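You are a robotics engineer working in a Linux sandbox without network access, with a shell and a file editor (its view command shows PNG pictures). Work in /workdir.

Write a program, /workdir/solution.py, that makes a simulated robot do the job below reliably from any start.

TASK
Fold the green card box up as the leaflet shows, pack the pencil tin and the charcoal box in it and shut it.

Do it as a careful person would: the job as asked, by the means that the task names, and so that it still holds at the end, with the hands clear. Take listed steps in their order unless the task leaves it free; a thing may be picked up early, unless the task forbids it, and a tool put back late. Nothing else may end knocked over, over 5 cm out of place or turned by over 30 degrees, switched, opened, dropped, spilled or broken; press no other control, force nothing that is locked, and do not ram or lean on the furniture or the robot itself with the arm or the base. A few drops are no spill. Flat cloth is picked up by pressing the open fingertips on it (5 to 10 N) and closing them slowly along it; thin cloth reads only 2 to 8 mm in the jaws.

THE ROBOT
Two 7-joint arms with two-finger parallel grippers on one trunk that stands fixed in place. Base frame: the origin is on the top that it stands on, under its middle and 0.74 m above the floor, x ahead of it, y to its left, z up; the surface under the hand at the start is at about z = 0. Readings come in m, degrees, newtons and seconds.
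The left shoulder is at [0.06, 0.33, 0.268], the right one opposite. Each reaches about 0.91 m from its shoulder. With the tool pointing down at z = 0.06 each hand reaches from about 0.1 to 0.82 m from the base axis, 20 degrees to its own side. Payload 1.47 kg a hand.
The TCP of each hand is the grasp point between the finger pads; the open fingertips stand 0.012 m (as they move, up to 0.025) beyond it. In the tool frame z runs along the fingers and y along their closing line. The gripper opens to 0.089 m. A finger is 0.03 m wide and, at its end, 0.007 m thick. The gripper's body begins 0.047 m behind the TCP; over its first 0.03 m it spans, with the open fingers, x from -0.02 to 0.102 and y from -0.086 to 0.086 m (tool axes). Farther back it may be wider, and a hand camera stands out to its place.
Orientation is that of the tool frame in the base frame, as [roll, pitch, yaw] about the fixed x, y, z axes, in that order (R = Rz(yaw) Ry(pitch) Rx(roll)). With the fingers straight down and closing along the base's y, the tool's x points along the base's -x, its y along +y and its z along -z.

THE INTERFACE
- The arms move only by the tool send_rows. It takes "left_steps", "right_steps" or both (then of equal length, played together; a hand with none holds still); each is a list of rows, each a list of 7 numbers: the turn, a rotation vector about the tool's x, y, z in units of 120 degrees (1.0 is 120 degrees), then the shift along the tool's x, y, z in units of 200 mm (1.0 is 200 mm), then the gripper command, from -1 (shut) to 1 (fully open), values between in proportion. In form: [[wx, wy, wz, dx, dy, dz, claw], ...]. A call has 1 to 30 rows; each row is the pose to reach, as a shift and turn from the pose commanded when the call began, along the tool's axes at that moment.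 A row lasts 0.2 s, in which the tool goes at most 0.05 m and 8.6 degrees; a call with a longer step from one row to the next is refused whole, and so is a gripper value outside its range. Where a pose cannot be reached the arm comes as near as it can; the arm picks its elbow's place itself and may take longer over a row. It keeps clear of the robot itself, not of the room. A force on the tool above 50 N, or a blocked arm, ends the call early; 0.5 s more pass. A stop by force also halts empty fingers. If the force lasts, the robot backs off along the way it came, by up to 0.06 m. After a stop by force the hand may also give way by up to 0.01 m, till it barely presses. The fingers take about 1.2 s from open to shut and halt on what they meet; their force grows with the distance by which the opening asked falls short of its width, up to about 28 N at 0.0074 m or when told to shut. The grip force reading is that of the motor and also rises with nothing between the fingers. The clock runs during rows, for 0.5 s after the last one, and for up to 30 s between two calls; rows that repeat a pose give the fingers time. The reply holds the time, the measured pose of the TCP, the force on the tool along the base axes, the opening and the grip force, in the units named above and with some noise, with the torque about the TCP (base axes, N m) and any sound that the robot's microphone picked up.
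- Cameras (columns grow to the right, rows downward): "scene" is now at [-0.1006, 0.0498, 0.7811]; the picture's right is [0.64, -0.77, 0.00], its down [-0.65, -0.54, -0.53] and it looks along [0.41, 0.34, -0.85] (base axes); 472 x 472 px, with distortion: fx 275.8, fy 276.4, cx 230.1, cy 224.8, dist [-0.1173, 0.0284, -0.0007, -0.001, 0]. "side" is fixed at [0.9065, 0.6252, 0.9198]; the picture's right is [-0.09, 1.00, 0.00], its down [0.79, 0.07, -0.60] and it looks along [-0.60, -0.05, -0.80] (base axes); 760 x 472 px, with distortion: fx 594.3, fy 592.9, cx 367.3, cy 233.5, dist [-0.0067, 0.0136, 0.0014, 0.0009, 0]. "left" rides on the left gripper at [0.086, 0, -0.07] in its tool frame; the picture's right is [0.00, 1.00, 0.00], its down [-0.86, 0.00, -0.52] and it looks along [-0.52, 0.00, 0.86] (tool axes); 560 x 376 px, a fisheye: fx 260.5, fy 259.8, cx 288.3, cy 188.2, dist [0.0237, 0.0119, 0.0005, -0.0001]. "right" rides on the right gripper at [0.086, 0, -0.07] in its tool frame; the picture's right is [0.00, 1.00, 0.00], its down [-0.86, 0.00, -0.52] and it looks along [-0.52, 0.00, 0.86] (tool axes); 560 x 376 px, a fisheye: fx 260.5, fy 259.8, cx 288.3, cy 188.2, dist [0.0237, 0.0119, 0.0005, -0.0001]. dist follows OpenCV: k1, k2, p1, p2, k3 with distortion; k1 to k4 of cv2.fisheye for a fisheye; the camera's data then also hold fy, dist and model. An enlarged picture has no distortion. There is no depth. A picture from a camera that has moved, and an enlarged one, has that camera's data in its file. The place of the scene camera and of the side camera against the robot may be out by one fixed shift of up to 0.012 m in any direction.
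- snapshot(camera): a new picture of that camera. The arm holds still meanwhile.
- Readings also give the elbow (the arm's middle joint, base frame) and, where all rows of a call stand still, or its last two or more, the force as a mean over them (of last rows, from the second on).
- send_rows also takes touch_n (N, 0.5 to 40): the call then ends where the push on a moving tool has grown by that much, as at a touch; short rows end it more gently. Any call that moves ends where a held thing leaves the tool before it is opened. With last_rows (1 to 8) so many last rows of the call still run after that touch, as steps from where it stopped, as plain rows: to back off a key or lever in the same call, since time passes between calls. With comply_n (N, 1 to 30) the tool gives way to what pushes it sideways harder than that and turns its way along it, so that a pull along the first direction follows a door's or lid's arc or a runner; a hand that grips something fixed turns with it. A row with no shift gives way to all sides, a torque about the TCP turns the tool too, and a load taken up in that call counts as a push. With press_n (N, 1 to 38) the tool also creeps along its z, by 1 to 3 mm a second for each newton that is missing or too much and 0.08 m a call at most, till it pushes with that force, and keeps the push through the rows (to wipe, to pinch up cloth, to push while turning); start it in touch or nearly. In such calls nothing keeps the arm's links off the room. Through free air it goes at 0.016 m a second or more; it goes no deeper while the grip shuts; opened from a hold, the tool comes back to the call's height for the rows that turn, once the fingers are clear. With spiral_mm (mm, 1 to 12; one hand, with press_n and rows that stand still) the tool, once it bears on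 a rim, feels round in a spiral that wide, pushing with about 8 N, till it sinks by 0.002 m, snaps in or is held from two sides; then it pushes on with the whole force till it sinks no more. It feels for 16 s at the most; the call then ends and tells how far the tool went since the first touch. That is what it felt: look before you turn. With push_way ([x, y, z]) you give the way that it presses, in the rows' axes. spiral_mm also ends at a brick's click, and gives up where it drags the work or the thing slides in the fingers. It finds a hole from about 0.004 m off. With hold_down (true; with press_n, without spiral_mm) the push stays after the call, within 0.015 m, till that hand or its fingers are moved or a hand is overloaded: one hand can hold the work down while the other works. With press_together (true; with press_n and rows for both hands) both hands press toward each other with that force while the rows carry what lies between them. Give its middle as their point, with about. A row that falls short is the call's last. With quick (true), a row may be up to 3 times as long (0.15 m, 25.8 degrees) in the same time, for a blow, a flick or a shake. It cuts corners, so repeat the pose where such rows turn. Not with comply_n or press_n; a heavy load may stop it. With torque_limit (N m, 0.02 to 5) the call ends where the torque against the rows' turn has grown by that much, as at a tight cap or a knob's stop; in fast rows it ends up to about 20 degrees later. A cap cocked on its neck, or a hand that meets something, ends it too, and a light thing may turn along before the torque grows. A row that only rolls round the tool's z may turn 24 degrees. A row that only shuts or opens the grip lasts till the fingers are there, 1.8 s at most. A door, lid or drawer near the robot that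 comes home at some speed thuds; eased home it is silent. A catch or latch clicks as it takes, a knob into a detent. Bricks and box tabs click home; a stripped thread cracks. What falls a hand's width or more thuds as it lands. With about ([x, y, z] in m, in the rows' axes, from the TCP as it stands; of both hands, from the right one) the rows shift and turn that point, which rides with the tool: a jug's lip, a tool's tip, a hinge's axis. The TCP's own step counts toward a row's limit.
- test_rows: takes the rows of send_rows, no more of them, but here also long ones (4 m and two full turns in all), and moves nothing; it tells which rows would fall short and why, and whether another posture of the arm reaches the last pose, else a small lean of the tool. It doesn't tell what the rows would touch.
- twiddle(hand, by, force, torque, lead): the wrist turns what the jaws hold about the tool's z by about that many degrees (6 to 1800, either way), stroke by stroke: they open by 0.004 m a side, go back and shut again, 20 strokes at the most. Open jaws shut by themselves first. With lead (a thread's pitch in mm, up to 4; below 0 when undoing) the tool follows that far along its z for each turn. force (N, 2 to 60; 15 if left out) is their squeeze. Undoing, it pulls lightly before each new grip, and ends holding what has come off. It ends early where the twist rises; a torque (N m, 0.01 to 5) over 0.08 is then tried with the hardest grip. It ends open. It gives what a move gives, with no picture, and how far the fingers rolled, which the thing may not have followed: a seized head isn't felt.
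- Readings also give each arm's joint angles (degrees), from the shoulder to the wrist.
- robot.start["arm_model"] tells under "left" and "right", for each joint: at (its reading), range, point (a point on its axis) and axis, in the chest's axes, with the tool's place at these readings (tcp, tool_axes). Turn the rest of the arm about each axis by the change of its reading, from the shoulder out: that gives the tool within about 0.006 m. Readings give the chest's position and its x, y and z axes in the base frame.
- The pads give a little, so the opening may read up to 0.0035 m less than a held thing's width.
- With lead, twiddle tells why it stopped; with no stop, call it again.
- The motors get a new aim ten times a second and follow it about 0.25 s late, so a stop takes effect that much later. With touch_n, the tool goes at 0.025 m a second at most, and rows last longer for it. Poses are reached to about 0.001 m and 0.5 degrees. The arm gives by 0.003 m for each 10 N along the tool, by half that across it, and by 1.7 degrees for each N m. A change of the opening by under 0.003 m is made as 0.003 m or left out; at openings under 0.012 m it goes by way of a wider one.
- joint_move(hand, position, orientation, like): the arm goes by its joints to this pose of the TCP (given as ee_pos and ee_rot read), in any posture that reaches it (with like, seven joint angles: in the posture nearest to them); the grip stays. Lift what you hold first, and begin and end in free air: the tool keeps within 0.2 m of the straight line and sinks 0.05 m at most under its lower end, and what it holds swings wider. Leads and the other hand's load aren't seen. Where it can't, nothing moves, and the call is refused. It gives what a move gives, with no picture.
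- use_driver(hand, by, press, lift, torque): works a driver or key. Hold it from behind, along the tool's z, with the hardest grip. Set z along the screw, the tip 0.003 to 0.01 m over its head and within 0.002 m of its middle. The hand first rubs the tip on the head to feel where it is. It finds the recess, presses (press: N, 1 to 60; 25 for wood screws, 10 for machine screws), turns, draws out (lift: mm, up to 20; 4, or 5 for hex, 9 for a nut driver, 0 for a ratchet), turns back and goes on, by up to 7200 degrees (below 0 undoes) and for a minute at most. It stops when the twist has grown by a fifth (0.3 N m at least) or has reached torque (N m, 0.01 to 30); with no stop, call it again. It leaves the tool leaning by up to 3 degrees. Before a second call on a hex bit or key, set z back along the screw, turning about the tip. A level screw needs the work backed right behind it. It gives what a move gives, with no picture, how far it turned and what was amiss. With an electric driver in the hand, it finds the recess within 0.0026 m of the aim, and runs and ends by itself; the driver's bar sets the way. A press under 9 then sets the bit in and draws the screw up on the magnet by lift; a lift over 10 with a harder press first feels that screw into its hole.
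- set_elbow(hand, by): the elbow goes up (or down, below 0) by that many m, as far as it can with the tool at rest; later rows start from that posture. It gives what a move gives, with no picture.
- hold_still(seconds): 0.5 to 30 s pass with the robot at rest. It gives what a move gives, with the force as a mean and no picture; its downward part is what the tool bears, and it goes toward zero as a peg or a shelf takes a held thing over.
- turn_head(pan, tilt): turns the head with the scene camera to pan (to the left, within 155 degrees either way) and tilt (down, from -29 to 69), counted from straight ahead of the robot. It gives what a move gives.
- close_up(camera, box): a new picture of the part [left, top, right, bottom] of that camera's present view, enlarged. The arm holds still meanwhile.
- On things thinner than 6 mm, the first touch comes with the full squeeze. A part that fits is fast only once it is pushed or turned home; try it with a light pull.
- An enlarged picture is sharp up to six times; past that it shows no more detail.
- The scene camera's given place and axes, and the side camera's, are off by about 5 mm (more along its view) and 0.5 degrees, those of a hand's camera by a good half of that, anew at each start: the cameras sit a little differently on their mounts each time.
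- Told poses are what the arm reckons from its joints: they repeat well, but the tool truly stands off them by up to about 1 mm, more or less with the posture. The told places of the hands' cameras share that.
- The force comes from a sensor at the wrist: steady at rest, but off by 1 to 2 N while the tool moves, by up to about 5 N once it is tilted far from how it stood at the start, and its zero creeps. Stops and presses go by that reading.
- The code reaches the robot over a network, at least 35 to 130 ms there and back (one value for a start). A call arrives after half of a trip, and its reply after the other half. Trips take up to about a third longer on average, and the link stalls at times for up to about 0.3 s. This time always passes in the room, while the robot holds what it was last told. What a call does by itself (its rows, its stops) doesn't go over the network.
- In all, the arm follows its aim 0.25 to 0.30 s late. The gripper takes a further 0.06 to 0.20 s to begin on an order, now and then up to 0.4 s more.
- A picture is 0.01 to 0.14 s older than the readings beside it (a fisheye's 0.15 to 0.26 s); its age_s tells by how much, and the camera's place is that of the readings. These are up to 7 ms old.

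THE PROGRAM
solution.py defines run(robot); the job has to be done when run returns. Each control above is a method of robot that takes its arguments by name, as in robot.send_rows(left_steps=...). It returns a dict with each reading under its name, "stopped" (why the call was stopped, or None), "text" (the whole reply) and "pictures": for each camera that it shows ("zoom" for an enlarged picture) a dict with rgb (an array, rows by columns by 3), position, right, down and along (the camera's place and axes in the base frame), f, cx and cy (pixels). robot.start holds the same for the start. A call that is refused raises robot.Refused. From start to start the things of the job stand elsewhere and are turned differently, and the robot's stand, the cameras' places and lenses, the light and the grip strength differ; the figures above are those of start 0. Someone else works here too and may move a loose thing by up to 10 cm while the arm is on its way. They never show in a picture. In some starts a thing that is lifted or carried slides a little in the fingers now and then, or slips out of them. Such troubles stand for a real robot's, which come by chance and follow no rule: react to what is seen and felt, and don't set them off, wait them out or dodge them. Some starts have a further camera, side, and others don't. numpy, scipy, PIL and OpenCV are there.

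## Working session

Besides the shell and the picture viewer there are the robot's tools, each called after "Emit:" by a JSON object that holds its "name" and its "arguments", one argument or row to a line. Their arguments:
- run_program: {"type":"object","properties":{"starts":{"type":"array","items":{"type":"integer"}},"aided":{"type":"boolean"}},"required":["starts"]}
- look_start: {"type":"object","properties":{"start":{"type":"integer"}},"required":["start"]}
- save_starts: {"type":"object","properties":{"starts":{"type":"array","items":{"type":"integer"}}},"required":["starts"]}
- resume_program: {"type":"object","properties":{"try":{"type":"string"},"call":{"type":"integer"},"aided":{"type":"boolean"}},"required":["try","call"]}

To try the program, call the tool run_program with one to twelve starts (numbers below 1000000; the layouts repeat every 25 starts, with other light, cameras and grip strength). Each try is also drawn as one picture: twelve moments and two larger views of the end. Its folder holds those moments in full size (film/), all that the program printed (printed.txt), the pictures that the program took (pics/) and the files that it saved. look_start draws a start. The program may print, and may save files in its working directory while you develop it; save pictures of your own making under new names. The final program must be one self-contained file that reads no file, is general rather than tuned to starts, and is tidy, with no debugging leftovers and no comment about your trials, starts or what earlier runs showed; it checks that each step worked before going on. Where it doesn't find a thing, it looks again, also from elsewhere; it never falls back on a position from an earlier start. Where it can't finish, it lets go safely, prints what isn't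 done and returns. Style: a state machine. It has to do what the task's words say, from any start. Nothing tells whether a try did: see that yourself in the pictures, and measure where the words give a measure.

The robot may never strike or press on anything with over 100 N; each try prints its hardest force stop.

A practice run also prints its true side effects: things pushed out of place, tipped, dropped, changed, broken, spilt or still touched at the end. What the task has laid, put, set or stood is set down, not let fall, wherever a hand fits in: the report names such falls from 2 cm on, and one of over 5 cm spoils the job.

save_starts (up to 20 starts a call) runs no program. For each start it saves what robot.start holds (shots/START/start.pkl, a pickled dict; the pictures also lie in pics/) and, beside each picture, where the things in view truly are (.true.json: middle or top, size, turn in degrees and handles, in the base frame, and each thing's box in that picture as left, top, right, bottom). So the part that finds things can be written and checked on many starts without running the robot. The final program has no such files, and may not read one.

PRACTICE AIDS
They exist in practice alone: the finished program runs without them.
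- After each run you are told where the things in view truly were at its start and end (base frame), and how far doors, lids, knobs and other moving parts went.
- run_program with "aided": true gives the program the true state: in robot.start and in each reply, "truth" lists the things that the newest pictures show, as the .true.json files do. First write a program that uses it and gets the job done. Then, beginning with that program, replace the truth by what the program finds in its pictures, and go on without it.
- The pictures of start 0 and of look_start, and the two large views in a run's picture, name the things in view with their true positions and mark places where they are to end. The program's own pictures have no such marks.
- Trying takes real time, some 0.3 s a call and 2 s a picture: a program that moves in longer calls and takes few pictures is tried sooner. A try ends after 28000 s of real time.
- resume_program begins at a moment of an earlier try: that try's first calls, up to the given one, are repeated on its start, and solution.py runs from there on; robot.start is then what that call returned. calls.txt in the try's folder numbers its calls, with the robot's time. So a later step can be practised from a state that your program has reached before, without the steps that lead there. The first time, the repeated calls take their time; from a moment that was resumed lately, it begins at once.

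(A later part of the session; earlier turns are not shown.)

```bash
cd /workdir; cat src/52_fit.py src/55_eyes.py
```

```text
# ---------------------------------------------------------------------------------- the card's edges in pictures

# A state lists the box's place, the angles of its creases, and each hand camera's turn and shift on its mount.
PLACE, ANGLES = slice(0, 3), slice(3, 3 + len(PANELS))
MOUNT = {hand: slice(ANGLES.stop + 6 * k, ANGLES.stop + 6 * k + 6) for k, hand in enumerate(HANDS)}
CREASE = {name: ANGLES.start + k for k, name in enumerate(PANELS)}
SPREADS = np.r_[0.005, 0.005, 1.5, 1e-3, [1.2] * (len(PANELS) - 1), [0.35, 0.35, 0.35, 0.003, 0.003, 0.006] * 2]


class Outline:
    """The borders of both faces of all panels as the blank lies flat, and a chart of it in millimetres."""

    def __init__(self):
        self.chart, parts = np.zeros((540, 300), np.uint8), []
        for k, (_, _, outline) in enumerate(PANELS.values()):
            cv2.fillPoly(self.chart, [np.round(16 * (1000 * outline[:, :2] + (150, 200))).astype(np.int32)], k + 1, shift=4)
            points, along = rim(outline, 0.007)
            outward = np.cross(along, UP) * np.sign(np.cross(outline, np.roll(outline, -1, 0))[:, 2].sum())
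            parts += [(np.full(len(points), k), points + z * UP, along, outward) for z in (0, CARD)]
        self.panel, self.points, self.along, self.outward = map(np.concatenate, zip(*parts))
        self.cut = self.panel_at(self.points + 0.0014 * self.outward) < 0

    def panel_at(self, points):
        column, row = np.moveaxis(np.round(1000 * points[..., :2] + (150, 200)).clip(0, (299, 539)).astype(int), -1, 0)
        return self.chart[row, column].astype(int) - 1

    def hits(self, poses, eye, points):
        """For each panel and each point, at what part of the way from the eye to the point the ray meets that panel."""
        inverse = np.linalg.inv(poses)
        start, end = apply(inverse, eye[None]), apply(inverse, points)
        part = (CARD / 2 - start[..., 2]) / (end[..., 2] - start[..., 2] + 1e-12)
        met = self.panel_at(start + part[..., None] * (end - start)) == np.arange(len(poses))[:, None]
        return np.where(met & (part > 0), part, np.inf)

    def placed(self, state, rows=slice(None)):
        """The panels' poses and these border points in the base frame."""
        poses = flat(state[PLACE]) @ panel_poses(dict(zip(PANELS, state[ANGLES])))
        return poses, apply(poses[self.panel[rows]], self.points[rows, None])[:, 0]

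    def in_view(self, state, eye, balls, rows):
        """Those of these border points where green should end as seen from the eye, and a step across the edge at each."""
        poses, points = self.placed(state, rows)
        R, ray, distance = poses[self.panel[rows], :3, :3], unit(points - eye), norm(points - eye)
        along, outward = ((R @ ways[rows, :, None])[..., 0] for ways in (self.along, self.outward))
        through, across = R[..., 2] * (CARD - 2 * self.points[rows, 2:]), unit(np.cross(ray, along))
        brown = self.cut[rows] & (dot(outward, ray) < 0)
        step = across * (np.sign(dot(across, np.where(brown[:, None], through, outward))) * distance * 0.011)[:, None]
        keep = (brown | (dot(through, ray) > 0)) & (abs(dot(ray, along)) < 0.95) & ~hidden(eye, points, balls)
        wide = brown & (abs(dot(through, across)) > 0.006 * distance)
        before, at, beyond = (self.hits(poses, eye, points + k * step) for k in (-1, 0, 1))
        at[self.panel[rows], np.arange(len(rows))] = np.inf
        keep &= np.isfinite(before).any(0) & (wide | ~np.isfinite(beyond).any(0)) & (at.min(0) > 1 - 0.0005 / distance)
        return rows[keep], points[keep], along[keep], step[keep]


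OUTLINE = Outline()


def camera_of(shot, state):
    if not shot.hand:
        return shot.told
    return shot.told @ pose(spin(state[MOUNT[shot.hand]][:3]), state[MOUNT[shot.hand]][3:])


def match(shot, state, reach, rows=np.arange(len(OUTLINE.panel))):
    """The border points that the picture should show, the way across each edge, and how many pixels off it is found."""
    shot.camera = camera_of(shot, state)
    rows, points, along, step = OUTLINE.in_view(state, shot.camera[:3, 3], shot.balls, rows)
    pixels, inside = shot.project(points)
    tangent = unit(shot.project(points + 0.001 * along)[0] - pixels)
    normal = tangent[:, ::-1] * [1, -1]
    normal *= np.sign(dot(normal, shot.project(points + step)[0] - pixels))[:, None]
    offsets = np.arange(-reach - 2, reach + 2.1, 0.5)
    red, green, _ = shot.sample(pixels[:, None, None] + offsets[:, None, None] * normal[:, None, None]
                                + np.array([-1.5, 0, 1.5])[:, None] * tangent[:, None, None]).mean(-1)
    redness, excess = np.log(red / green), red - green
    card = red < 0.87 * green + 7
    valid = card[:, :-8] & (redness[:, 7:-1] > redness[:, :-8] + 0.12) & (~card[:, 7:-1] | (red[:, 7:-1] > red[:, :-8] + 3))
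    rise = (excess[:, 6:-2] - excess[:, 2:-6]) / (green[:, 4:-4] + 20)
    peak = np.argmax(valid * rise / (1 + (offsets[4:-4] / reach) ** 2), 1)
    near = abs(np.arange(rise.shape[1]) - peak[:, None]) <= 3
    slope = near * np.maximum(excess[:, 5:-3] - excess[:, 3:-5], 0) ** 2 + 1e-9
    off = np.where(valid.any(1), (slope * offsets[4:-4]).sum(1) / slope.sum(1), np.inf)
    keep = inside & (np.isfinite(off) | (green.mean(1) > 24))
    return rows[keep], normal[keep], off[keep]


def cover(shots, state):
    """How much more green than other colour the card's silhouette covers in the pictures."""
    rows, total = np.nonzero(OUTLINE.points[:, 2] == 0)[0], 0.0
    points, starts = OUTLINE.placed(state, rows)[1], np.nonzero(np.diff(OUTLINE.panel[rows]))[0] + 1
    for shot in shots:
        chart = shot.chart("card")[::4, ::4]
        silhouette = np.zeros(chart.shape, np.uint8)
        for ring in np.split(np.round(shot.project(points, camera_of(shot, state))[0] / 4).astype(np.int32), starts):
            cv2.fillPoly(silhouette, [ring], 1)
        total += (chart * silhouette).sum() / 8
    return total


class Fit:
    """The state that best suits the pictures and a prior, its covariance, and which expected edges were found."""

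    def __init__(self, shots, state, covariance, reaches=(14, 9, 6, 4, 3, 3)):
        prior, information = state, np.linalg.inv(covariance)
        for reach in reaches:
            matches = [match(shot, state, reach) for shot in shots]

            def positions(x):
                return np.concatenate([dot(shot.project(OUTLINE.placed(x, rows)[1], camera_of(shot, x))[0], normal)
                                       for shot, (rows, normal, _) in zip(shots, matches)])

            here = positions(state)
            J = np.array([(positions(state + change) - here) / change.sum() for change in np.diag(SPREADS / 50)]).T
            off = np.concatenate([found for _, _, found in matches])
            trust = np.concatenate([np.full(len(rows), 3 / max(1, len(rows) / 30)) for rows, _, _ in matches]) * np.isfinite(off)
            off, change = np.nan_to_num(off, posinf=99), 0 * state
            for scale in (1, 0.5, 0.3):
                weights = trust / (1 + ((off - J @ change) / (scale * reach)) ** 2) ** 2
                total = information + J.T * weights @ J
                change = np.linalg.solve(total, J.T * weights @ off + information @ (prior - state))
            state = state + change
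        self.state, self.covariance = state, np.linalg.inv(total)
        self.panel = OUTLINE.panel[np.concatenate([rows for rows, _, _ in matches])]
        self.found = abs(off - J @ change) < 1.6
        self.score = self.found.sum() - 0.7 * (~self.found).sum() + cover(shots, state)
        self.spreads = np.sqrt(np.diag(self.covariance))

    def sure(self):
        return self.found.sum() > 30 and self.found.mean() > 0.62

    def count(self, name):
        """How many points of a panel's border were found, and how many were missed."""
        mine = self.panel == CREASE[name] - ANGLES.start
        return (mine & self.found).sum(), (mine & ~self.found).sum()


def family(name):
    """A panel and all that hang on it."""
    return [name] + [member for child, (parent, _, _) in PANELS.items() if parent == name for member in family(child)]


def sets_of(name):
    """The creases that work on this one moves, and the angles at which they may be left."""
    if name in ("back wall", "lid"):
        return ["back wall", "lid"], list(itertools.product(range(0, 91, 5), range(0, 96, 5)))
    if name == "front wall":
        rolled = ((0, 0), (45, 0), (45, 45), (84, 95))
        return family(name), [(angle, *rest) for angle in range(0, 94, 3) for rest in rolled]
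    return [name], [(angle,) for angle in range(-10, 120, 3)]


def swing(shots, state, name):
    """The state with the creases of that step at the angles that suit the pictures best."""
    names, angles = sets_of(name)
    rows = np.nonzero(np.isin(OUTLINE.panel + ANGLES.start, [CREASE[member] for member in family(names[0])]))[0]
    states = np.tile(state, (len(angles), 1))
    states[:, [CREASE[member] for member in names]] = angles
    scores = np.array([cover(shots, x) for x in states])
    best = np.argsort(-scores)[:50]
    for i in best:
        off = np.concatenate([match(shot, states[i], 4, rows)[2] for shot in shots])
        scores[i] += (1.5 / (1 + (off / 2.5) ** 2) - 0.5).sum()
    return states[best[np.argmax(scores[best])]]

# ---------------------------------------------------------------------------------- keeping track

TABLE_DEPTH = 0.75
ROUGH, FINE = 0.004, 0.0013


def page_points(scale, spacing=0.03):
    return rim(LEAFLET.mean(0) + (LEAFLET - LEAFLET.mean(0)) * scale, spacing)[0]


def item_shape(name):
    length, width, height = ITEMS[name]
    on = [rim(rectangle(length - inset, width - inset, z), spacing)[0]
          for inset, z, spacing in ((0.008, height, 0.014), (0.008, 0.005, 0.035), (0.028, height, 0.01))]
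    return np.vstack(on), rim(rectangle(length + 0.026, width + 0.026, height / 2), 0.02)[0]


def card_shape(angles):
    edge = np.nonzero(OUTLINE.cut & (OUTLINE.points[:, 2] == 0))[0][::4]
    beside = OUTLINE.points[edge] + 0.012 * OUTLINE.outward[edge]
    return card_points(angles, 0.08, inset=0.004), beside[(OUTLINE.panel_at(beside) < 0) & (max(angles.values()) < 10)]


def near_edge(shots):
    """A pose on the table's edge behind the robot, with y across the table."""
    def step(lines):
        strips = [[(x, side * y, 0) for x in np.arange(-0.9, 0.9, 0.04) for y in (0.008, 0.025)] for side in (1, -1)]
        table, floor = (sum(shot.evidence("table", apply(flat(lines), strip)) for shot in shots) for strip in strips)
        return (np.maximum(table, 0) * np.maximum(-floor, 0)).sum(-1)

    lines = np.array([place_of(flat((0, 0, yaw)) @ shift(y=-back)) for yaw in range(-180, 1, 2) for back in np.arange(0.05, 0.5, 0.01)])
    lines = lines[apply(np.linalg.inv(flat(lines)), list(SHOULDER.values()))[..., 1].min(-1) > 0.04]
    scores = in_parts(step, lines, 300)
    return flat(lines[scores > 0.97 * scores.max()].mean(0)) if scores.max() > 8 else None


def table_places(table, step, turns):
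    places = np.array([(x, y, 0) for x in np.arange(-0.4, 1, step) for y in np.arange(-1, 1, step)])
    across = coordinates(np.linalg.inv(table), places)[1]
    places = places[(across > 0) & (across < TABLE_DEPTH) & (norm(places) < 1.05)]
    return np.vstack([places + [0, 0, yaw] for yaw in turns])


def find_leaflet(shots, table):
    """The leaflet's place, or None: a white page on the table that faces the robot and has green pictures on it."""
    places = table_places(table, 0.04, range(0, 360, 15))
    places = places[(Room.to_robot(apply(flat(places), page_points(1, 0.1))).min(-1) > 0.03) & (dot(flat(places)[:, :3, 1], places * [1, 1, 0]) > 0)]
    pictures, found = np.vstack([page_points(scale, 0.015) for scale in np.arange(0.1, 0.9, 0.1)]), []
    for place, _ in locate(shots[2:], "leaflet", (page_points(0.94), page_points(1.1)), places, (0.04, 15), 8):
        place, score = locate(shots, "leaflet", (page_points(0.97), page_points(1.04)), grid(place, (0.04, 6), (0.01, 2)), (0.01, 2))[0]
        if 0.04 < max((shot.evidence("card", apply(flat(place), pictures)) > 0).mean() for shot in shots[2:]) < 0.5:
            found.append((place, score))
    place, score = max(found, key=lambda entry: entry[1], default=(None, 0))
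    return place if score > 0.45 else None


class Eyes:
    """What is known of the box and the loose things, and the looks that keep it up to date."""

    def __init__(self, arms):
        self.arms, arms.clutter = arms, self.solid_points
        self.place, self.angles, self.items = None, dict.fromkeys(PANELS, 0.0), {}
        self.mounts, self.covariance = np.zeros(12), np.diag(SPREADS ** 2)
        self.taken, self.tied = set(), None

    def box(self):
        """The box's pose; while a hand holds it, it goes where that hand goes."""
        if not self.tied:
            return flat(self.place)
        hand, position = self.tied
        return flat(self.place + (self.arms.pose(hand)[:3, 3] - position) * [1, 1, 0])

    def tie(self, hand):
        if self.place is not None:
            self.place = place_of(self.box())
        self.tied = (hand, self.arms.pose(hand)[:3, 3]) if hand else None

    def state(self):
        return np.r_[place_of(self.box()), list(self.angles.values()), self.mounts]

    def knows_camera(self, hand):
        return np.diag(self.covariance)[MOUNT[hand]][3:].max() < 0.0015 ** 2

    def loose(self):
        return {name: place for name, place in self.items.items() if name not in self.taken}

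    def solid_points(self, without=None, above=-1.0):
        points = [np.array([[9.0, 0, 0.05]])]
        if self.place is not None:
            points.append(apply(self.box(), card_points(self.angles, 0.03)))
        points += [apply(flat(place), rim(rectangle(*ITEMS[name]), 0.02)[0]) for name, place in self.loose().items() if name != without]
        return np.vstack([part[part[:, 2] > above] for part in points])

    # -- taking pictures

    def screens(self):
        """Balls that cover the robot, its load and the leaflet."""
        sets = [fixed_balls(), *map(self.arms.balls, HANDS)]
        if self.arms.loaded:
            sets.append((apply(self.arms.pose(self.arms.loaded), LOAD), np.full(len(LOAD), LOAD_RADIUS)))
        if self.arms.room:
            page = apply(self.arms.room.leaflet, np.vstack([page_points(scale) for scale in (0.9, 0.7, 0.5, 0.3, 0.1)]))
            sets.append((page, np.full(len(page), 0.024)))
        return joined(*sets)

    def shot(self, camera):
        shot = Shot(self.arms.call("snapshot", camera=camera)["pictures"][camera], self.screens(), camera if camera in HANDS else None)
        shot.camera = camera_of(shot, np.r_[np.zeros(ANGLES.stop), self.mounts])
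        return shot

    def sight(self, M, points, screens):
        """From 0 to 1, how well the camera of a hand at this pose sees the points."""
        camera = M @ HAND_CAMERA
        x, y, z = coordinates(np.linalg.inv(camera), points)
        seen = (abs(np.arctan2(x, z)) < 0.95) & (abs(np.arctan2(y, z)) < 0.66) & ~hidden(camera[:3, 3], points, screens)
        return (seen * np.minimum(1, 0.2 / norm(points - camera[:3, 3])) ** 0.5).mean()

    def glance(self, points):
        """Pictures from the hands that see something of the points from where they are."""
        return [self.shot(hand) for hand in HANDS if self.sight(self.arms.pose(hand), points, self.screens()) > 0.12]

    def view(self, points, earlier=()):
        """Takes a free hand to where its camera sees the points well, and otherwise than in the earlier shots."""
        arms, options, count, random = self.arms, [], 400, self.arms.random
        middle, size = points.mean(0), norm(points - points.mean(0)).max()
        for hand in (hand for hand in HANDS if hand != arms.busy):
            width, other = arms.opening[hand], arms.balls(OTHER[hand])
            lean = np.maximum(0, random.uniform(-40, 40, count))
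            R = rz(heading(middle - SHOULDER[hand])) @ ry(-lean) @ down(random.uniform(-140, 140, count) * cos(2 * lean))
            aims = middle + random.normal(0, 0.05, (count, 3)) * [1, 1, 0]
            distance = random.uniform(0.18, 0.3 + size, (count, 1))
            poses = pose(R, aims - distance * (R @ HAND_CAMERA[:3, 2]) - R @ HAND_CAMERA[:3, 3])
            poses = poses[(poses[:, 2, 3] > 0.1) & (poses[:, 2, 3] < TRAVEL_Z)]
            free = arms.clearance(hand, poses, width, self.solid_points(), other if arms.busy else None)
            for M in poses[(free > MARGINS + 0.005).all(-1)]:
                mine = posture(hand, M, width)[:2]
                worth = self.sight(M, points, joined(fixed_balls(), other, mine)) - 0.3 * (apart(mine, other) < MARGINS[-1])
                worth += 0.2 * (self.knows_camera(hand) or any(shot.hand == hand for shot in earlier))
                worth += 0.005 * min([70] + [gap(shot.told, M @ HAND_CAMERA)[1] for shot in earlier if shot.hand])
                options.append((worth - 0.004 * rows_between(polar(hand, arms.aim[hand]), polar(hand, M)), hand, M))
        for _, hand, M in sorted(options, key=lambda option: -option[0])[:20:5]:
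            try:
                arms.travel(hand, M, arms.opening[hand])
                return self.shot(hand)
            except Cramped:
                continue
        raise Failed("no hand finds a place to look from")

    # -- finding things

    def survey(self):
        """Finds the table's edge, the leaflet and the blank with the head's camera, then looks closely at all things."""
        arms, shots = self.arms, [self.shot(camera) for camera in (*HANDS, "scene")]
        pan, tilt = arms.reading["head pan, tilt"]
        for turn in (35, -35, 70, -70, None):
            table = near_edge(shots[2:])
            leaflet = None if table is None else find_leaflet(shots, table)
            if leaflet is not None:
                break
            if turn is None:
                raise Failed("the table and the leaflet are not to be seen")
            arms.call("turn_head", pan=float(np.clip(pan + turn, -150, 150)), tilt=float(min(tilt, 60)))
            shots.append(self.shot("scene"))
        arms.room = Room(table, TABLE_DEPTH, flat(leaflet))
        for shot in shots:
            shot.balls = joined(shot.balls, some(self.screens(), len(shot.balls[1])))
        self.place = locate(shots, "card", card_shape(self.angles), table_places(table, 0.04, range(0, 360, 15)), (0.04, 15), 6)[0][0]
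        arms.room.covers(apply(self.box(), rectangle(0.27, 0.37)))
        self.spot_items(shots)
        shots += self.look_at_box(within=0.0008, shots=shots[:2])
        for name in ITEMS:
            if name not in self.items:
                self.find_item(name, shots)

    def track(self, shots, worked, slack):
        """Fits the box to the pictures: from where it should be, else from wherever nearby there is green in its shape."""
        def fit_from(state, slack, loose=(), **options):
            doubt = np.zeros(len(SPREADS))
            doubt[PLACE], doubt[ANGLES], doubt[[CREASE[name] for name in loose]] = slack * SPREADS[PLACE], SPREADS[ANGLES], 5
            return Fit(shots, state, self.covariance + np.diag(doubt ** 2), **options)

        state, creases = self.state(), sets_of(worked)[0] if worked else []
        loose = creases[:1] if worked == "front wall" else creases
        fit = fit_from(state, slack, loose)
        if not fit.sure() or fit.spreads[:2].max() > ROUGH or fit.found.mean() < 0.72:
            places = np.vstack([grid(state[PLACE] + [0, 0, turn], (0.14, 40), (0.02, 10)) for turn in (0, 180)[:1 + (state[ANGLES].max() < 10)]])
            for place, _ in locate(shots, "card", card_shape(self.angles), places, (0.02, 10), 2):
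                other = fit_from(np.r_[place, state[PLACE.stop:]], slack + 1, loose)
                fit = other if other.score > fit.score + 8 else fit
        if worked:
            for start in (fit.state, state):
                other = fit_from(swing(shots, start, worked), slack, creases, reaches=(9, 6, 4, 3, 3))
                fit = other if other.score > fit.score + 6 else fit
                if norm(fit.state[:2] - state[:2]) < 0.005:
                    break
        return fit

    def look_at_box(self, worked=None, within=ROUGH, slack=1.0, shots=None):
        """Finds the box to within that distance, and the angles of the creases that were worked on. Returns its shots."""
        for attempt in range(5):
            points = apply(self.box(), np.vstack([card_points(self.angles, 0.06), card_points(self.angles, 0.008, [worked or "floor"])]))
            shots = shots + [self.view(points, shots)] if attempt else shots or self.glance(points)
            if not shots:
                continue
            fit = self.track(shots, worked, slack)
            if not fit.sure() and len(shots) > 1 and (last := self.track(shots[-1:], worked, slack)).sure():
                fit, shots = last, shots[-1:]
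            if not fit.sure():
                continue
            self.tie(self.tied and self.tied[0])
            self.place = fit.state[PLACE]
            self.angles.update({name: fit.state[CREASE[name]] for name in sets_of(worked)[0] if worked})
            shown = not worked or fit.spreads[CREASE[worked]] < 2.5 and fit.count(worked)[0] > max(3, fit.count(worked)[1])
            if fit.spreads[:2].max() < within and fit.spreads[2] < 500 * within and shown or attempt > 2:
                self.mounts, self.covariance = fit.state[ANGLES.stop:], fit.covariance.copy()
                self.covariance[ANGLES] = self.covariance[:, ANGLES] = 0
                self.spot_items(shots)
                return shots
        raise Failed("the box is not to be seen")

    def spot_items(self, shots):
        """Takes note of the loose things that these pictures show."""
        for name in ITEMS:
            if name not in self.taken:
                self.spot_item(name, shots, self.items.get(name), 0.72)

    def spot_item(self, name, shots, near=None, least=0.52):
        """Tells whether one of the pictures shows the thing, near that place or anywhere, and takes note of it."""
        room, found = self.arms.room, []
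        places = table_places(np.linalg.inv(room.table), 0.02, range(0, 180, 30)) if near is None else grid(near, (0.14, 90), (0.02, 30))
        places = places[(room.to_leaflet(places * [1, 1, 0]) > 0.015) & (room.to_robot(places * [1, 1, 0]) > 0.01)]
        for shot in shots:
            eye = shot.camera[:3, 3]
            if len(steep := places[norm(places[:, :2] - eye[:2]) < 1.6 * eye[2]]):
                place, score = locate([shot], name, item_shape(name), steep, (0.02, 30), 3)[0]
                if score > least:
                    found.append((score - 0.3 * norm(eye - place * [1, 1, 0]), place))
        if found:
            self.items[name] = max(found, key=lambda entry: entry[0])[1]
            room.covers(apply(flat(self.items[name]), rectangle(*ITEMS[name][:2])))
        return bool(found)

    def find_item(self, name, shots):
        """Looks for a thing all over the table, each time at the nearest part that the pictures haven't shown."""
        room, last = self.arms.room, self.items.get(name, self.place) * [1, 1, 0]
        spots = table_places(np.linalg.inv(room.table), 0.03, [0])
        spots = spots[(room.to_furniture(spots) > 0.03) & (room.to_robot(spots) > 0.02)]
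        for _ in range(7):
            if self.spot_item(name, shots):
                return
            shown = sum(shot.evidence("anything", spots) * np.minimum(1, 0.3 / norm(spots - shot.camera[:3, 3])) ** 2 for shot in shots)
            spot = spots[np.argmin(norm(spots - last) + 0.5 * np.minimum(shown, 2))]
            shots = shots + [self.view(spots[norm(spots - spot) < 0.12], shots)]
        raise Failed(f"the {name} is not to be seen")
```

```bash
cd /workdir; sed -n 1,250p src/60_skills.py
```

```text
# ---------------------------------------------------------------------------------- handiwork

HOLD_FORCE, DRAG_FORCE, EAR_FOLD, GRASP_Z = 26, 8, 162, 0.004
FOLDS = {"side": (152, 8, 4.5), "wing": (157, 8, 4.5), "flap": (112, 1, 16)}    # over-fold to, seconds there, hand's tilt


class Hands:
    """What the hands do to the box and to the loose things."""

    def __init__(self, arms, eyes):
        self.arms, self.eyes = arms, eyes
        self.station, self.planned = None, None
        self.holding, self.push_way, self.source = None, None, None
        self.follows = 0.65

    def box(self):
        return self.eyes.box()

    def begin(self, station):
        self.station, self.planned = station, self.box()

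    def obstacle(self, room=0.01):
        """A loose thing that is in the way of the step in hand, or None."""
        others = {name: place for name, place in self.eyes.loose().items() if name != self.station.name or len(self.station.route) > 1}
        return next((name for name, place in others.items() if self.station.room_for(name, place[None])[0] < room), None)

    def approach(self, hand, hover, then, within=FINE):
        """Takes the hand to hover(), a pose and opening by the box, and corrects it by a fresh look."""
        arms = self.arms
        for slack in (1.0, 0.15, 0.15):
            arms.travel(hand, *hover(), then)
            there = arms.aim[hand]
            self.eyes.look_at_box(within=within if slack == 1 else ROUGH, slack=slack)
            distance, angle = gap(self.box(), self.planned)
            if distance > 0.012 or angle > 4 or self.obstacle(0.003):
                raise Changed("something has been moved")
            if gap(there, arms.aim[hand])[0] < 0.005:
                return arms.move(hand, hover(), step=0.01)
        return arms.travel(hand, *hover(), then)

    # -- holding the card down

    def holds_for(self, station):
        return self.holding == (station.hands[STEADY], station.poses[0][0].tolist())

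    def hold(self, station):
        arms, hand, M = self.arms, station.hands[STEADY], station.poses[0][0]
        if self.holding:
            return

        def at(z):
            return self.box() @ shift(z=z) @ M

        self.approach(hand, lambda: (at(0.09), 0), [at(0.004)], ROUGH)
        if arms.move(hand, at(0.012), step=0.005, touch_n=6):
            raise Failed("something is in the holding hand's way")
        arms.move(hand, at(0.004), step=0.003)
        fingers = at(0)[:3, 2]
        self.push_way = unit(-UP - 0.35 * unit(fingers * [1, 1, 0]))
        arms.busy, self.holding = hand, (hand, M.tolist())
        force = HOLD_FORCE * min(1, (0.8 / norm((at(0)[:3, 3] - SHOULDER[hand])[:2])) ** 2.5)
        arms.move(hand, pause=10, press_n=force, hold_down=True, push_way=(at(0)[:3, :3].T @ self.push_way).tolist())
        if arms.force(hand)[2] < HOLD_FORCE / 2:
            raise Failed("the holding hand doesn't bear on the card")
        self.eyes.tie(hand)

    def release(self):
        """Tells whether a hand was holding the card down."""
        if not self.holding:
            return False
        arms, hand = self.arms, self.holding[0]
        path = pose(p=np.linspace(0, 0.08, 3)[:, None] * UP - 0.018 * self.push_way) @ arms.pose(hand)
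        arms.make_room(hand, path, 0)
        self.eyes.tie(None)
        self.holding, arms.busy, arms.aim[hand] = None, None, arms.pose(hand)
        arms.move(hand, *path, step=0.02)
        arms.arrive(hand, 0.003)
        return True

    # -- folding

    def land(self, hand, at, then):
        """Sets the fingertips on the table and tells at what height they met it; at(z) is the pose for a height."""
        arms = self.arms
        self.approach(hand, lambda: at(0.085), then)
        if arms.move(hand, at(0.025), at(0.007), step=0.005, touch_n=5):
            raise Failed("the fingers came down on something")
        arms.arrive(hand)
        arms.move(hand, at(-0.004), step=0.003, touch_n=1.5)
        height = arms.aim[hand][2, 3] - at(0)[0][2, 3]
        if height > 0.0026:
            raise Failed("the fingers came down on the card")
        return height

    def fold(self, station):
        """Lifts a panel by its edge, folds it well past upright so that the crease takes a set, and lets it spring back."""
        arms, hand, name, need = self.arms, station.hands[WORKING], station.name, station.stage.needs[1]
        goal, seconds, last_tilt = FOLDS[name.split()[-1]]
        crease, outline = PANELS[name][1:]
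        first, last = apply(np.linalg.inv(crease), need.points[:2])
        length, crease = apply(np.linalg.inv(crease), outline)[:, 0].max(), crease @ shift(y=first[1])
        R, slide, width = crease[:3, :3].T @ station.turns[1], last[1] - first[1], need.width
        finger, radius = np.sign(R[0, 1]), (length + CARD) * sin(39) + 0.001

        def at(u, z, v=0.0, tilt=4.5):
            return self.box() @ crease @ tip(ry(tilt) @ R, (u, v, z), width, finger), width

        def lifting(angle):
            return at(length * cos(angle) - 0.0015 * sin(angle) - 0.011, table + (length + CARD) * sin(angle))

        def over(angle):
            return at(radius * cos(angle) + 0.0015 * sin(angle), table + 0.0015 + radius * sin(angle) - 0.0015 * cos(angle),
                      np.interp(angle, [85, 115], [0, slide]), last_tilt)

        def folded():
            u, _, z = apply(np.linalg.inv(self.box() @ crease) @ arms.pose(hand), [tip_offset(arms.width(hand), finger)])[0]
            return np.degrees(np.arctan2(z - table - 0.0015, u) + np.arcsin(0.0015 / np.hypot(u, z)))

        if self.eyes.angles[name] < 45:
            table = self.land(hand, lambda z: at(length + 0.012, z), self.box() @ station.poses[1])
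            for top in (30, 39, 39, 39, 39):
                arms.move(hand, at(length + 0.002, table), at(length - 0.0055, table), *map(lifting, np.linspace(0, top, 9)), pause=3)
                if top > 35 and 2 < arms.force(hand) @ (self.box() @ crease)[:3, 0] < 9:
                    break
                arms.move(hand, at(length + 0.008, table + length * sin(top)), at(length + 0.008, table + 0.0005), pause=1)
            else:
                raise Failed(f"the {name} doesn't come up")
        else:
            table, outside = 0.0007, length * cos(self.eyes.angles[name]) + 0.016
            self.approach(hand, lambda: at(outside, 0.085), self.box() @ station.poses[1])
            arms.move(hand, at(outside, table + radius), step=0.01)
        arms.move(hand, at(0.002, table + radius, tilt=last_tilt), step=0.005, turn=3, pause=1)
        angle = goal
        arms.move(hand, *map(over, np.linspace(90, angle, 9)[1:]), step=0.02, pause=1)
        while folded() < goal - 1 and angle < goal + 20:
            angle += min(8, 1.2 * (goal - folded()))
            arms.move(hand, over(angle), pause=2)
        arms.wait(seconds)
        arms.move(hand, *map(over, np.arange(angle - 15, 114, -15)),
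                  *[at(u, z, slide, last_tilt) for u, z in ((0, radius), (0.012, radius), (0.025, 0.085))], step=0.02)

    def ear(self, station):
        """Sweeps an ear round its upright crease with the shut fingers, then sets its side wall upright again."""
        arms, hand, R = self.arms, station.hands[WORKING], station.turns[1]
        s, end = np.sign(station.stage.needs[1].points[0, :2])

        def at(angle, off=0.0015, z=0.01):
            along, outward = np.array([-s * sin(angle), end * cos(angle), 0]), np.array([s * cos(angle), end * sin(angle), 0])
            corner = np.clip(4 * R.T @ outward, -1, 1) * [0.015, 0.012, 0]
            return self.box() @ tip(R, np.array([s * 0.0865, end * 0.0782, z]) + 0.042 * along + off * outward + R @ corner)

        def beside(x, z):
            return self.box() @ tip(R, (s * (x + (0.015 if abs(R[0, 0]) > 0.5 else 0.012)), end * 0.05, z))

        start = np.clip(self.eyes.angles[station.name] - 12, -12, 55)
        self.approach(hand, lambda: (at(start, 0.022, 0.075), 0), self.box() @ station.poses[1])
        if arms.move(hand, at(start, 0.022), step=0.005, touch_n=5):
            raise Failed("the fingers came down on something")
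        arms.move(hand, *map(at, np.linspace(start, 90, 8)), *map(at, np.linspace(90, EAR_FOLD, 8)[1:]))
        arms.wait(5)
        arms.move(hand, *map(at, np.linspace(EAR_FOLD, 70, 6)[1:]), at(70, z=0.075), beside(0.11, 0.075), beside(0.11, 0.035))
        arms.move(hand, beside(0.085, 0.035), step=0.01, pause=1)
        arms.move(hand, beside(0.11, 0.035), beside(0.11, 0.085), step=0.02)

    def front_wall(self, station):
        """Stands the front wall up, rolls its top and the inner wall over the ears, and presses the tabs into their slots."""
        arms, hand, crease = self.arms, station.hands[WORKING], PANELS["front wall"][1]
        R, length = crease[:3, :3].T @ station.turns[1], 0.1025
        outer = np.sign(R[0, 1])

        def at(u, z, tilt=6.5, width=0.04, finger=outer):
            return self.box() @ crease @ tip(ry(tilt) @ R, (u, 0, z), width, finger), width

        def arc(hinge, radius, angles):
            return [at(hinge + radius * cos(a) - 0.0015 * sin(a), table + (radius + 0.002) * sin(a)) for a in angles]

        def top(angle, depth=0.0):
            return at(-0.002 - 0.021 * sin(angle) + (0.002 - depth) * cos(angle),
                      0.0507 + 0.021 * cos(angle) + (0.002 - depth) * sin(angle), 2)

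        def inner(u, z, tilt=0.0, width=0.028):
            return at(u, z, tilt, width, -outer)

        def rolling(angle):
            u, z = -0.0066 - 0.041 * cos(angle) - 0.0005 * sin(angle), 0.0515 - 0.041 * sin(angle) + 0.0005 * cos(angle)
            across = np.array([0.002 - u, z - np.interp(angle, [10, 68], [0.025, 0.0135])])
            return inner(u, z, heading(across), norm(across))

        if self.eyes.angles["front wall"] < 25:
            table = self.land(hand, lambda z: at(length + 0.012, z), self.box() @ station.poses[1])
            for _ in range(3):
                enter = [at(u, table) for u in (length + 0.002, length - 0.0055, length - 0.011)]
                arms.move(hand, *enter, *arc(0.0525, 0.039, np.linspace(0, 48, 11)), pause=1)
                arms.move(hand, at(length + 0.008, table + 0.029), at(length + 0.008, table + 0.0005), pause=1)
                arms.move(hand, *enter, *arc(0, length - 0.013, np.r_[0, np.linspace(0, 45, 12)]), pause=3)
                if 1 < arms.force(hand) @ (self.box() @ crease)[:3, 0] < 8:
                    break
                arms.move(hand, at(length + 0.008, 0.065), at(length + 0.008, table + 0.0005), pause=1)
            else:
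                raise Failed("the front wall doesn't come up")
            arms.move(hand, at(0.03, 0.07), at(0, 0.071), step=0.01, pause=1)
            arms.move(hand, *[top(a, 0.007) for a in np.linspace(0, 75, 13)[1:]])
            arms.wait(8)
            arms.move(hand, *map(top, (60, 30, 0)), at(0.04, 0.085), at(0.08, 0.085), inner(0.055, 0.085, 38, 0.054), pause=1)
        else:
            self.approach(hand, lambda: inner(0.08, 0.1, 38, 0.054), self.box() @ station.poses[1])
            arms.move(hand, inner(0.055, 0.085, 38, 0.054))
        path = ((0.02, 0.084), (-0.005, 0.082), (-0.027, 0.074), (-0.042, 0.06))
        arms.move(hand, *[inner(u, z, 38, 0.054) for u, z in path], step=0.008, pause=1)
        arms.move(hand, *map(rolling, (10, 25, 40, 55)), step=0.004, turn=4, pause=1)
        arms.move(hand, inner(-0.022, 0.012), inner(-0.0235, 0.0048), step=0.004, pause=1)
        arms.move(hand, inner(-0.006, 0.0075, width=0), pause=3)
        pinched = arms.width(hand)
        arms.move(hand, inner(-0.018, 0.007, width=0.032), pause=1)
        arms.move(hand, inner(-0.018, 0.085, width=0.032), step=0.02)
        if pinched > 0.0125:
            raise Failed("the inner wall doesn't come home")
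        arms.move(hand, inner(-0.008, 0.075, width=0), inner(-0.008, 0.06, width=0), pause=1)
        arms.move(hand, inner(-0.008, 0.05, width=0), step=0.003, touch_n=2)
        arms.move(hand, pause=20, press_n=15)
        arms.lift(hand, 0.11)

    def back_wall(self, station):
        """One hand tips the tray, the other reaches under the lid and carries it up and over to set the back wall's crease."""
        arms, (steady, hand) = self.arms, station.hands
        grip = tip(station.turns[0], (0, FRONT_WALL_Y, 0.03))

        def at(y, z):
            return self.box() @ tip(station.turns[1], (0, y, z))

        self.take_wall(steady, grip, self.box() @ station.poses[0])
        self.approach(hand, lambda: (at(0.36, 0.1), 0), self.box() @ station.poses[1], ROUGH)
        held = arms.aim[steady]
        self.eyes.tie(None)
        arms.move(steady, shift(z=0.002) @ self.box() @ about(rx(12), (0, -0.083, 0)) @ np.linalg.inv(self.box()) @ held, turn=3)
        if arms.move(hand, at(0.36, 0.015), step=0.005, touch_n=5):
            raise Failed("the fingers came down on something")
        arms.move(hand, at(0.268, 0.015), step=0.025, pause=1)
        arms.move(steady, held, turn=3, pause=1)
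        path = ((0.268, 0.03), (0.262, 0.055), (0.245, 0.085), (0.22, 0.11), (0.19, 0.13), (0.165, 0.135),
                (0.16, 0.1), (0.145, 0.06), (0.135, 0.03), (0.115, 0.033), (0.1, 0.038), (0.085, 0.04))
        arms.move(hand, *[at(y, z) for y, z in path], step=0.01)
        arms.wait(8)
        arms.move(hand, at(0.13, 0.04), at(0.18, 0.06), at(0.22, 0.08), at(0.26, 0.12), step=0.02)
        self.leave_wall(steady)

    def lid(self, station):
        """One hand swings the lid over and down; the other backs the box, then tucks the flap in behind the front wall."""
        arms, (steady, hand) = self.arms, station.hands
        wall, lid = self.eyes.angles["back wall"], self.eyes.angles["lid"]
```

```bash
cd /workdir; sed -n 251,440p src/60_skills.py; cat src/70_job.py
```

```text
        def face(y, z, tilt):
            return self.box() @ tip(leaning(90, tilt, 180), (0, y, z), x=-0.015)

        def on_lid(wall, lid, along, off=0.008):
            way, out = np.array([0, cos(wall + lid), sin(wall + lid)]), np.array([0, sin(wall + lid), -cos(wall + lid)])
            hinge = np.array([0, 0.0815 + 0.0494 * cos(wall), 0.0015 + 0.0494 * sin(wall)])
            return self.box() @ tip(station.turns[1], hinge + along * way + off * out)

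        def swing(*path):
            steps = [q for a, b in zip(path, path[1:]) for q in np.linspace(a, b, 5)[1:]]
            arms.move(hand, *[on_lid(*q) for q in steps], step=0.02, pause=1)

        self.approach(steady, lambda: (face(-0.12, 0.11, 25), 0), self.box() @ station.poses[0])
        if arms.move(steady, face(-0.11, 0.04, 25), step=0.005, touch_n=5):
            raise Failed("the fingers came down on something")
        arms.busy = steady
        self.approach(hand, lambda: (on_lid(wall - 3, lid - 7, 0.1, 0.03), 0), self.box() @ station.poses[1], ROUGH)
        arms.move(steady, face(-0.084, 0.04, 25), step=0.01)
        swing((wall - 3, lid - 7, 0.085), (max(wall, 60), max(lid, 22), 0.08), (max(wall, 78), max(lid, 22), 0.075),
              (90, max(lid, 22), 0.07), (90, max(lid, 40), 0.064), (90, 55, 0.06), (90, 65, 0.058), (90, 73, 0.058))
        arms.move(steady, face(-0.1, 0.04, 25), face(-0.1, 0.058, 10), step=0.01)
        arms.move(steady, face(-0.068, 0.058, 10), step=0.003, pause=1)
        swing((90, 73, 0.058), (90, 78, 0.059), (90, 83, 0.06), (90, 88, 0.061), (90, 92, 0.062))
        arms.move(steady, face(-0.11, 0.06, 10), step=0.01)
        swing((90, 92, 0.062), (90, 97, 0.064), (90, 102, 0.066))
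        arms.wait(3)
        arms.lift(hand, 0.15, step=0.01)
        arms.lift(steady, 0.13)
        arms.busy = None

    # -- moving the box

    def take_wall(self, hand, grip, then):
        arms = self.arms
        self.approach(hand, lambda: (shift(z=0.06) @ self.box() @ grip, 0.035), then, ROUGH)
        if arms.move(hand, self.box() @ grip, step=0.005, touch_n=4):
            raise Failed("the fingers came down on the wall")
        arms.busy = hand
        if not 0.0005 < arms.grip(hand, 0) < 0.013:
            raise Failed("the fingers don't hold the wall")
        self.eyes.tie(hand)

    def leave_wall(self, hand):
        self.eyes.tie(None)
        self.arms.busy = None
        self.arms.grip(hand, 0.035)
        self.arms.lift(hand, 0.12)

    def slide(self, route):
        """Takes the box by a wall and slides it along the route, as far as one grip reaches."""
        def reached(choice):
            free = self.arms.room.fit(choice[0], flat(route) @ choice[1], 0.035)[2]
            count = np.argmin(np.r_[free > 0, False])
            return count, min(free[:count].min(initial=1), ENOUGH), self.eyes.knows_camera(choice[0])

        hand, grip = max(itertools.product(HANDS, wall_grips(self.eyes.angles)), key=reached)
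        route = route[:reached((hand, grip))[0]]
        if len(route) < 2:
            raise Failed("no grip takes the box along its way")
        self.take_wall(hand, grip, flat(route) @ grip)
        card = apply(flat(route[::2]), card_points(self.eyes.angles, 0.05)).reshape(-1, 3)
        if apart(self.arms.balls(OTHER[hand]), (card, 0.0)) < 0.03:
            self.arms.give_way(OTHER[hand], (card, 0.0))
        self.arms.make_room(hand, flat(route) @ grip, 0.035)
        self.arms.move(hand, *flat(route[1:]) @ grip, step=0.015, turn=4, pause=1)
        self.leave_wall(hand)
        self.eyes.place = route[-1]

    def drag(self, route):
        """Draws the flat blank some way along the route with the open fingertips; it follows them only in part."""
        arms, B = self.arms, self.box()
        wanted = (route[norm(route[:, :2] - route[0, :2]) < 0.08][-1] - route[0]) * [1, 1, 0]
        stroke = wanted / self.follows
        spots = apply(B, [(x, y, CARD) for x, y in ((0, 0), (0.04, 0), (-0.04, 0), (0, -0.06), (0, 0.08), (0, -0.11), (0, 0.2))])
        spots = spots[arms.room.on_table(spots) > 0.05] - (stroke - wanted) / 2
        strokes = np.array([[tip(down(camera), spot + s * stroke, 0.06) for s in (0, 0.5, 1)]
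                            for spot in spots for camera in range(0, 360, 30)])
        free = np.array([arms.room.fit(hand, strokes, 0.06)[2].min(-1) for hand in HANDS])
        which, best = np.unravel_index(np.argmax(np.minimum(free, AMPLE)), free.shape)
        if free.max() <= 0:
            raise Failed("no hand can draw the blank along its way")
        hand, start = HANDS[which], strokes[best, 0]
        self.approach(hand, lambda: (shift(z=0.08) @ start, 0.06), strokes[best], ROUGH)
        arms.move(hand, shift(z=0.03) @ start, step=0.02)
        arms.move(hand, shift(z=-0.004) @ start, step=0.004, touch_n=2)
        if arms.aim[hand][2, 3] > start[2, 3] + 0.006:
            raise Failed("the fingers came down on something")
        arms.move(hand, pause=8, press_n=DRAG_FORCE)
        arms.move(hand, pose(p=stroke) @ arms.aim[hand], step=0.005, pause=1, press_n=DRAG_FORCE)
        arms.lift(hand, 0.12)
        self.eyes.place = route[0] + wanted
        self.eyes.look_at_box(slack=3)
        if norm(stroke) > 0.03:
            self.follows = np.clip(dot(self.eyes.place - route[0], stroke) / dot(stroke, stroke), 0.5, 0.9)

    # -- the loose things

    def grasp_room(self, name, hand, grasps, places):
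        """For each place of the thing and each grasp, the room that the hand has."""
        poses = flat(places)[:, None] @ grasps
        centres, radii, free = self.arms.room.fit(hand, poses, ITEMS[name][1] + 0.024)
        return np.minimum(free, apart((centres, radii), (self.eyes.solid_points(name, above=0.008), -0.005)))

    def pick(self, name, hand, grasps):
        """Takes the thing up by one of these grasps (poses in its own frame) and tells by which."""
        arms, eyes, width, planned = self.arms, self.eyes, ITEMS[name][1], self.eyes.items[name]
        grasp = grasps[np.argmax(np.minimum(self.grasp_room(name, hand, grasps, planned[None])[0], ENOUGH))]
        arms.travel(hand, shift(z=0.09) @ flat(planned) @ grasp, 0.08, [flat(planned) @ grasp])
        shots = [eyes.shot(hand)]
        if not eyes.spot_item(name, shots, planned):
            eyes.find_item(name, shots)
            raise Changed(f"the {name} has been moved")
        distance, angle = gap(flat(planned), flat(eyes.items[name]))
        if distance > 0.02 or angle > 15 or self.grasp_room(name, hand, grasp[None], eyes.items[name][None]).max() < 0:
            raise Changed(f"the {name} has been moved")
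        M = flat(eyes.items[name]) @ grasp
        arms.move(hand, (shift(z=0.06) @ M, width + 0.024), step=0.015)
        if arms.move(hand, M, step=0.005, touch_n=4) and arms.aim[hand][2, 3] > M[2, 3] + 0.006:
            raise Failed(f"the fingers came down on the {name}")
        if not -0.005 < arms.grip(hand, 0) - width < 0.003:
            raise Failed(f"the fingers don't hold the {name}")
        arms.loaded, self.source = hand, (name, M)
        eyes.taken.add(name)
        arms.move(hand, shift(z=0.04) @ M, step=0.015)
        return grasp

    def set_down(self, name, M):
        """Lowers the thing in hand to that pose of the hand, and lets go of it once it lies there."""
        arms, hand, width = self.arms, self.arms.loaded, ITEMS[name][1]
        above = arms.aim[hand][2, 3]
        if arms.width(hand) < width - 0.006:
            raise Failed(f"the {name} is no longer in the fingers")
        arms.move(hand, shift(z=-0.008) @ M, step=0.004, touch_n=3)
        if 0.005 < arms.aim[hand][2, 3] - M[2, 3] < 0.03:
            arms.move(hand, pause=15, press_n=8)
        if arms.aim[hand][2, 3] - M[2, 3] > 0.014:
            raise Failed(f"the {name} came down on something")
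        arms.loaded = None
        arms.grip(hand, width + 0.012)
        arms.lift(hand, above + 0.02)
        arms.grip(hand, 0.08)

    def put(self, name, M, place):
        """Sets the thing in hand down on the table at a place; M is the hand's pose there."""
        self.arms.travel(self.arms.loaded, shift(z=0.04) @ M, 0, [M])
        self.set_down(name, M)
        self.eyes.items[name] = place
        self.eyes.taken.discard(name)

    def put_in_box(self, name):
        """Sets the thing in hand down in its place in the box, and looks whether it lies there."""
        hand, eyes = self.arms.loaded, self.eyes

        def at(z):
            return self.box() @ tip(self.station.turns[0], (0, PACKED_Y[name], CARD + GRASP_Z + z), ITEMS[name][1])

        self.approach(hand, lambda: (at(0.07), 0), [at(0)], ROUGH)
        self.set_down(name, at(0))
        eyes.items[name] = place = place_of(self.box() @ shift(y=PACKED_Y[name]))
        shots = [eyes.shot(hand)]
        if not eyes.spot_item(name, shots, place):
            eyes.find_item(name, shots)
        corners = apply(np.linalg.inv(flat(place)) @ flat(eyes.items[name]), rectangle(*ITEMS[name][:2]))
        if (abs(corners).max(0) > (0.088, ITEMS[name][1] / 2 + 0.016, 1)).any():
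            raise Failed(f"the {name} doesn't lie in its place")

    def unload(self):
        """Takes a thing that is still in the fingers back to where it came from; one that is lost counts as loose again."""
        arms, hand, (name, M) = self.arms, self.arms.loaded, self.source
        place = self.eyes.items[name]
        if arms.width(hand) > ITEMS[name][1] - 0.006:
            arms.aim[hand] = arms.pose(hand)
            arms.lift(hand, 0.1)
            return self.put(name, M, place)
        arms.loaded = None
        self.eyes.taken.discard(name)
        self.eyes.items[name] = place_of(arms.pose(hand))
        arms.lift(hand, 0.16)
        arms.grip(hand, 0.08)
        return self.eyes.find_item(name, [self.eyes.shot(hand)])


def item_grasps(name, tilts):
    """Grasps across the thing's width, in its own frame, the plainest first."""
    return np.array([tip(ry(tilt) @ down(camera), (x, 0, GRASP_Z + 0.015 * sin(abs(tilt))), ITEMS[name][1])
                     for tilt in tilts for x in (0, 0.02, -0.02) for camera in (0, 180)])


# ---------------------------------------------------------------------------------- the state machine

STEPS = (("right side", "left side"), ("right back ear", "left back ear"), ("right front ear", "left front ear"),
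         ("front wall",), ("right wing", "left wing"), ("flap",), ("back wall",), ("pencil tin",), ("charcoal box",), ("lid",))
GOOD_ANGLES = {"side": (81, 98), "ear": (86, 112), "wing": (86, 106), "flap": (45, 80), "back wall": (32, 75),
               "front wall": (82, 97), "lid": (86, 102)}
TRIES, MOVES = 6, 25


class Job:
    """Each state is a method that does its part and returns the next state."""

    def __init__(self, robot):
        self.arms = Arms(robot)
        self.eyes = Eyes(self.arms)
        self.hands = Hands(self.arms, self.eyes)
        self.done, self.worked, self.surveyed = set(), None, False
        self.failures, self.moves = 0, 0

    def remaining(self):
        return [names for group in STEPS if (names := [name for name in group if name not in self.done])]

    def survey(self):
        for hand in HANDS:
            self.arms.lift(hand, TRAVEL_Z)
        self.eyes.survey()
        self.surveyed = True
        return self.choose

    def choose(self):
        """Picks the next step and where to do it."""
        if not self.remaining():
            return self.finish
        (now, *later), eyes, hands = self.remaining(), self.eyes, self.hands
        station = find_station(self.arms.room, eyes.angles, eyes.loose(), place_of(eyes.box()), now, sum(later, []))
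        hands.begin(station)
        if hands.obstacle():
            state = self.clear
        elif len(station.route) > 1:
            state = self.shift_box
        else:
            state = self.pack if station.name in ITEMS else self.crease
        if (state != self.crease or not hands.holds_for(station)) and hands.release():
            eyes.look_at_box(slack=2)
            return self.choose
        return state

    def clear(self):
        """Puts a loose thing out of the way."""
        self.park(self.hands.obstacle(), HANDS)
        return self.moved

    def shift_box(self):
        route = self.hands.station.route
        if len(wall_grips(self.eyes.angles)):
            self.hands.slide(route)
            self.eyes.look_at_box()
        else:
            self.hands.drag(route)
        return self.moved

    def moved(self):
        self.moves += 1
        if self.moves > MOVES:
            raise Failed("things don't come to lie where they should")
        return self.choose

    def crease(self):
        hands, station = self.hands, self.hands.station
        self.worked = station.name
        if station.name in ("back wall", "lid"):
            (hands.lid if station.name == "lid" else hands.back_wall)(station)
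        else:
            hands.hold(station)
            {"ear": hands.ear, "wall": hands.front_wall}.get(station.name.split()[-1], hands.fold)(station)
        return self.check

    def check(self):
        """Looks whether the crease of the last step stands as it should."""
        name, result = self.hands.station.name, self.hands.station.stage.result
        self.eyes.angles.update(result)
        self.eyes.look_at_box(self.worked)
        low, high = GOOD_ANGLES.get(name) or GOOD_ANGLES[name.split()[-1]]
        if not low <= self.eyes.angles[name] <= high:
            raise Failed(f"the {name} stands at {self.eyes.angles[name]:.0f} degrees")
        if name == "front wall":
            self.eyes.angles.update(result)
        return self.step_done

    def pack(self):
        hands, name, hand = self.hands, self.hands.station.name, self.hands.station.hands[WORKING]
        grasps = item_grasps(name, [0])[:2]
        if hands.grasp_room(name, hand, grasps, self.eyes.items[name][None]).max() < 0.004:
            self.park(name, [hand])
            return self.moved
        hands.pick(name, hand, grasps)
        hands.put_in_box(name)
        return self.step_done

    def park(self, name, takers):
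        """Moves a loose thing to where it is in nobody's way and one of these hands can take it up."""
        hands, room, eyes = self.hands, self.arms.room, self.eyes
        start, grasps = eyes.items[name], item_grasps(name, (0, 15, -15, 30, -30))
        places = np.array([(x, y, start[2] + turn) for x in np.arange(-0.2, 0.8, 0.03) for y in np.arange(-0.9, 0.9, 0.03)
                           for turn in range(0, 360, 30)])
        corners = apply(flat(places), rectangle(*ITEMS[name][:2]))
        places = places[np.minimum(room.on_table(corners), room.to_furniture(corners)).min(-1) > 0.03]
        takeable = [in_parts(lambda part: hands.grasp_room(name, taker, grasps[:2], part).max(1), places) for taker in takers]
        places = places[np.max(takeable, 0) > AMPLE]
        away = np.minimum(hands.station.room_for(name, places), near_item(name, places, eyes.solid_points(without=name)))
        places, away = places[away > 0.025], away[away > 0.025]
        cost = norm((places - start) * [1, 1, 0]) + 0.0005 * abs(wrap(places[:, 2] - start[2])) + 3 * np.maximum(0.16 - away, 0)
        options = []
        for hand in HANDS:
            free = np.minimum(hands.grasp_room(name, hand, grasps, start[None])[0], ENOUGH)
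            for i in np.argsort(-free, kind="stable")[:min(4, (free > 0).sum())]:
                there = in_parts(lambda part: hands.grasp_room(name, hand, grasps[i, None], part)[:, 0], places)
                options += [(cost[k] + cramped(free[i]) + 0.005 * i, hand, i, k) for k in np.nonzero(there > ENOUGH)[0]]
        if not options:
            raise Failed(f"found no way to move the {name}")
        _, hand, i, k = min(options)
        hands.pick(name, hand, grasps[i, None])
        hands.put(name, flat(places[k]) @ grasps[i], places[k])

    def step_done(self):
        self.done.add(self.hands.station.name)
        self.worked, self.failures, self.moves, self.arms.room.caution = None, 0, 0, 0.0
        return self.choose

    def after(self, failure):
        """The state that follows a failure."""
        self.moves += isinstance(failure, Changed)
        self.failures += not isinstance(failure, Changed) or self.moves > MOVES
        if isinstance(failure, Cramped) and self.surveyed:
            self.arms.room.caution = (self.arms.room.caution + 0.006) % 0.02
        return self.recover if self.failures < TRIES else self.finish if self.failures == TRIES else None

    def recover(self):
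        """Hands off, then a fresh look."""
        self.let_go()
        if not self.surveyed:
            return self.survey
        self.eyes.taken &= self.done
        self.eyes.look_at_box(self.worked, slack=2)
        return self.choose

    def let_go(self):
        arms = self.arms
        if arms.loaded:
            self.hands.unload()
        for hand in HANDS:
            if not self.hands.holding or hand != self.hands.holding[0]:
                arms.aim[hand] = arms.pose(hand)
                if arms.reading[f"{hand}_grip_force"] > 10 and arms.width(hand) > 0.0005:
                    arms.grip(hand, arms.width(hand) + 0.015)
                arms.lift(hand, 0.12)
        self.hands.release()
        self.eyes.tie(None)
        arms.busy = None

    def finish(self):
        self.let_go()


def run(robot):
    job = Job(robot)
    state = job.survey
    while state:
        try:
            state = state()
        except Failed as failure:
            print(f"Trouble: {failure}.")
            state = job.after(failure)
    missing = sum(job.remaining(), [])
    print(f"Not done: {', '.join(missing)}." if missing else "The box is folded, packed and shut.")
```

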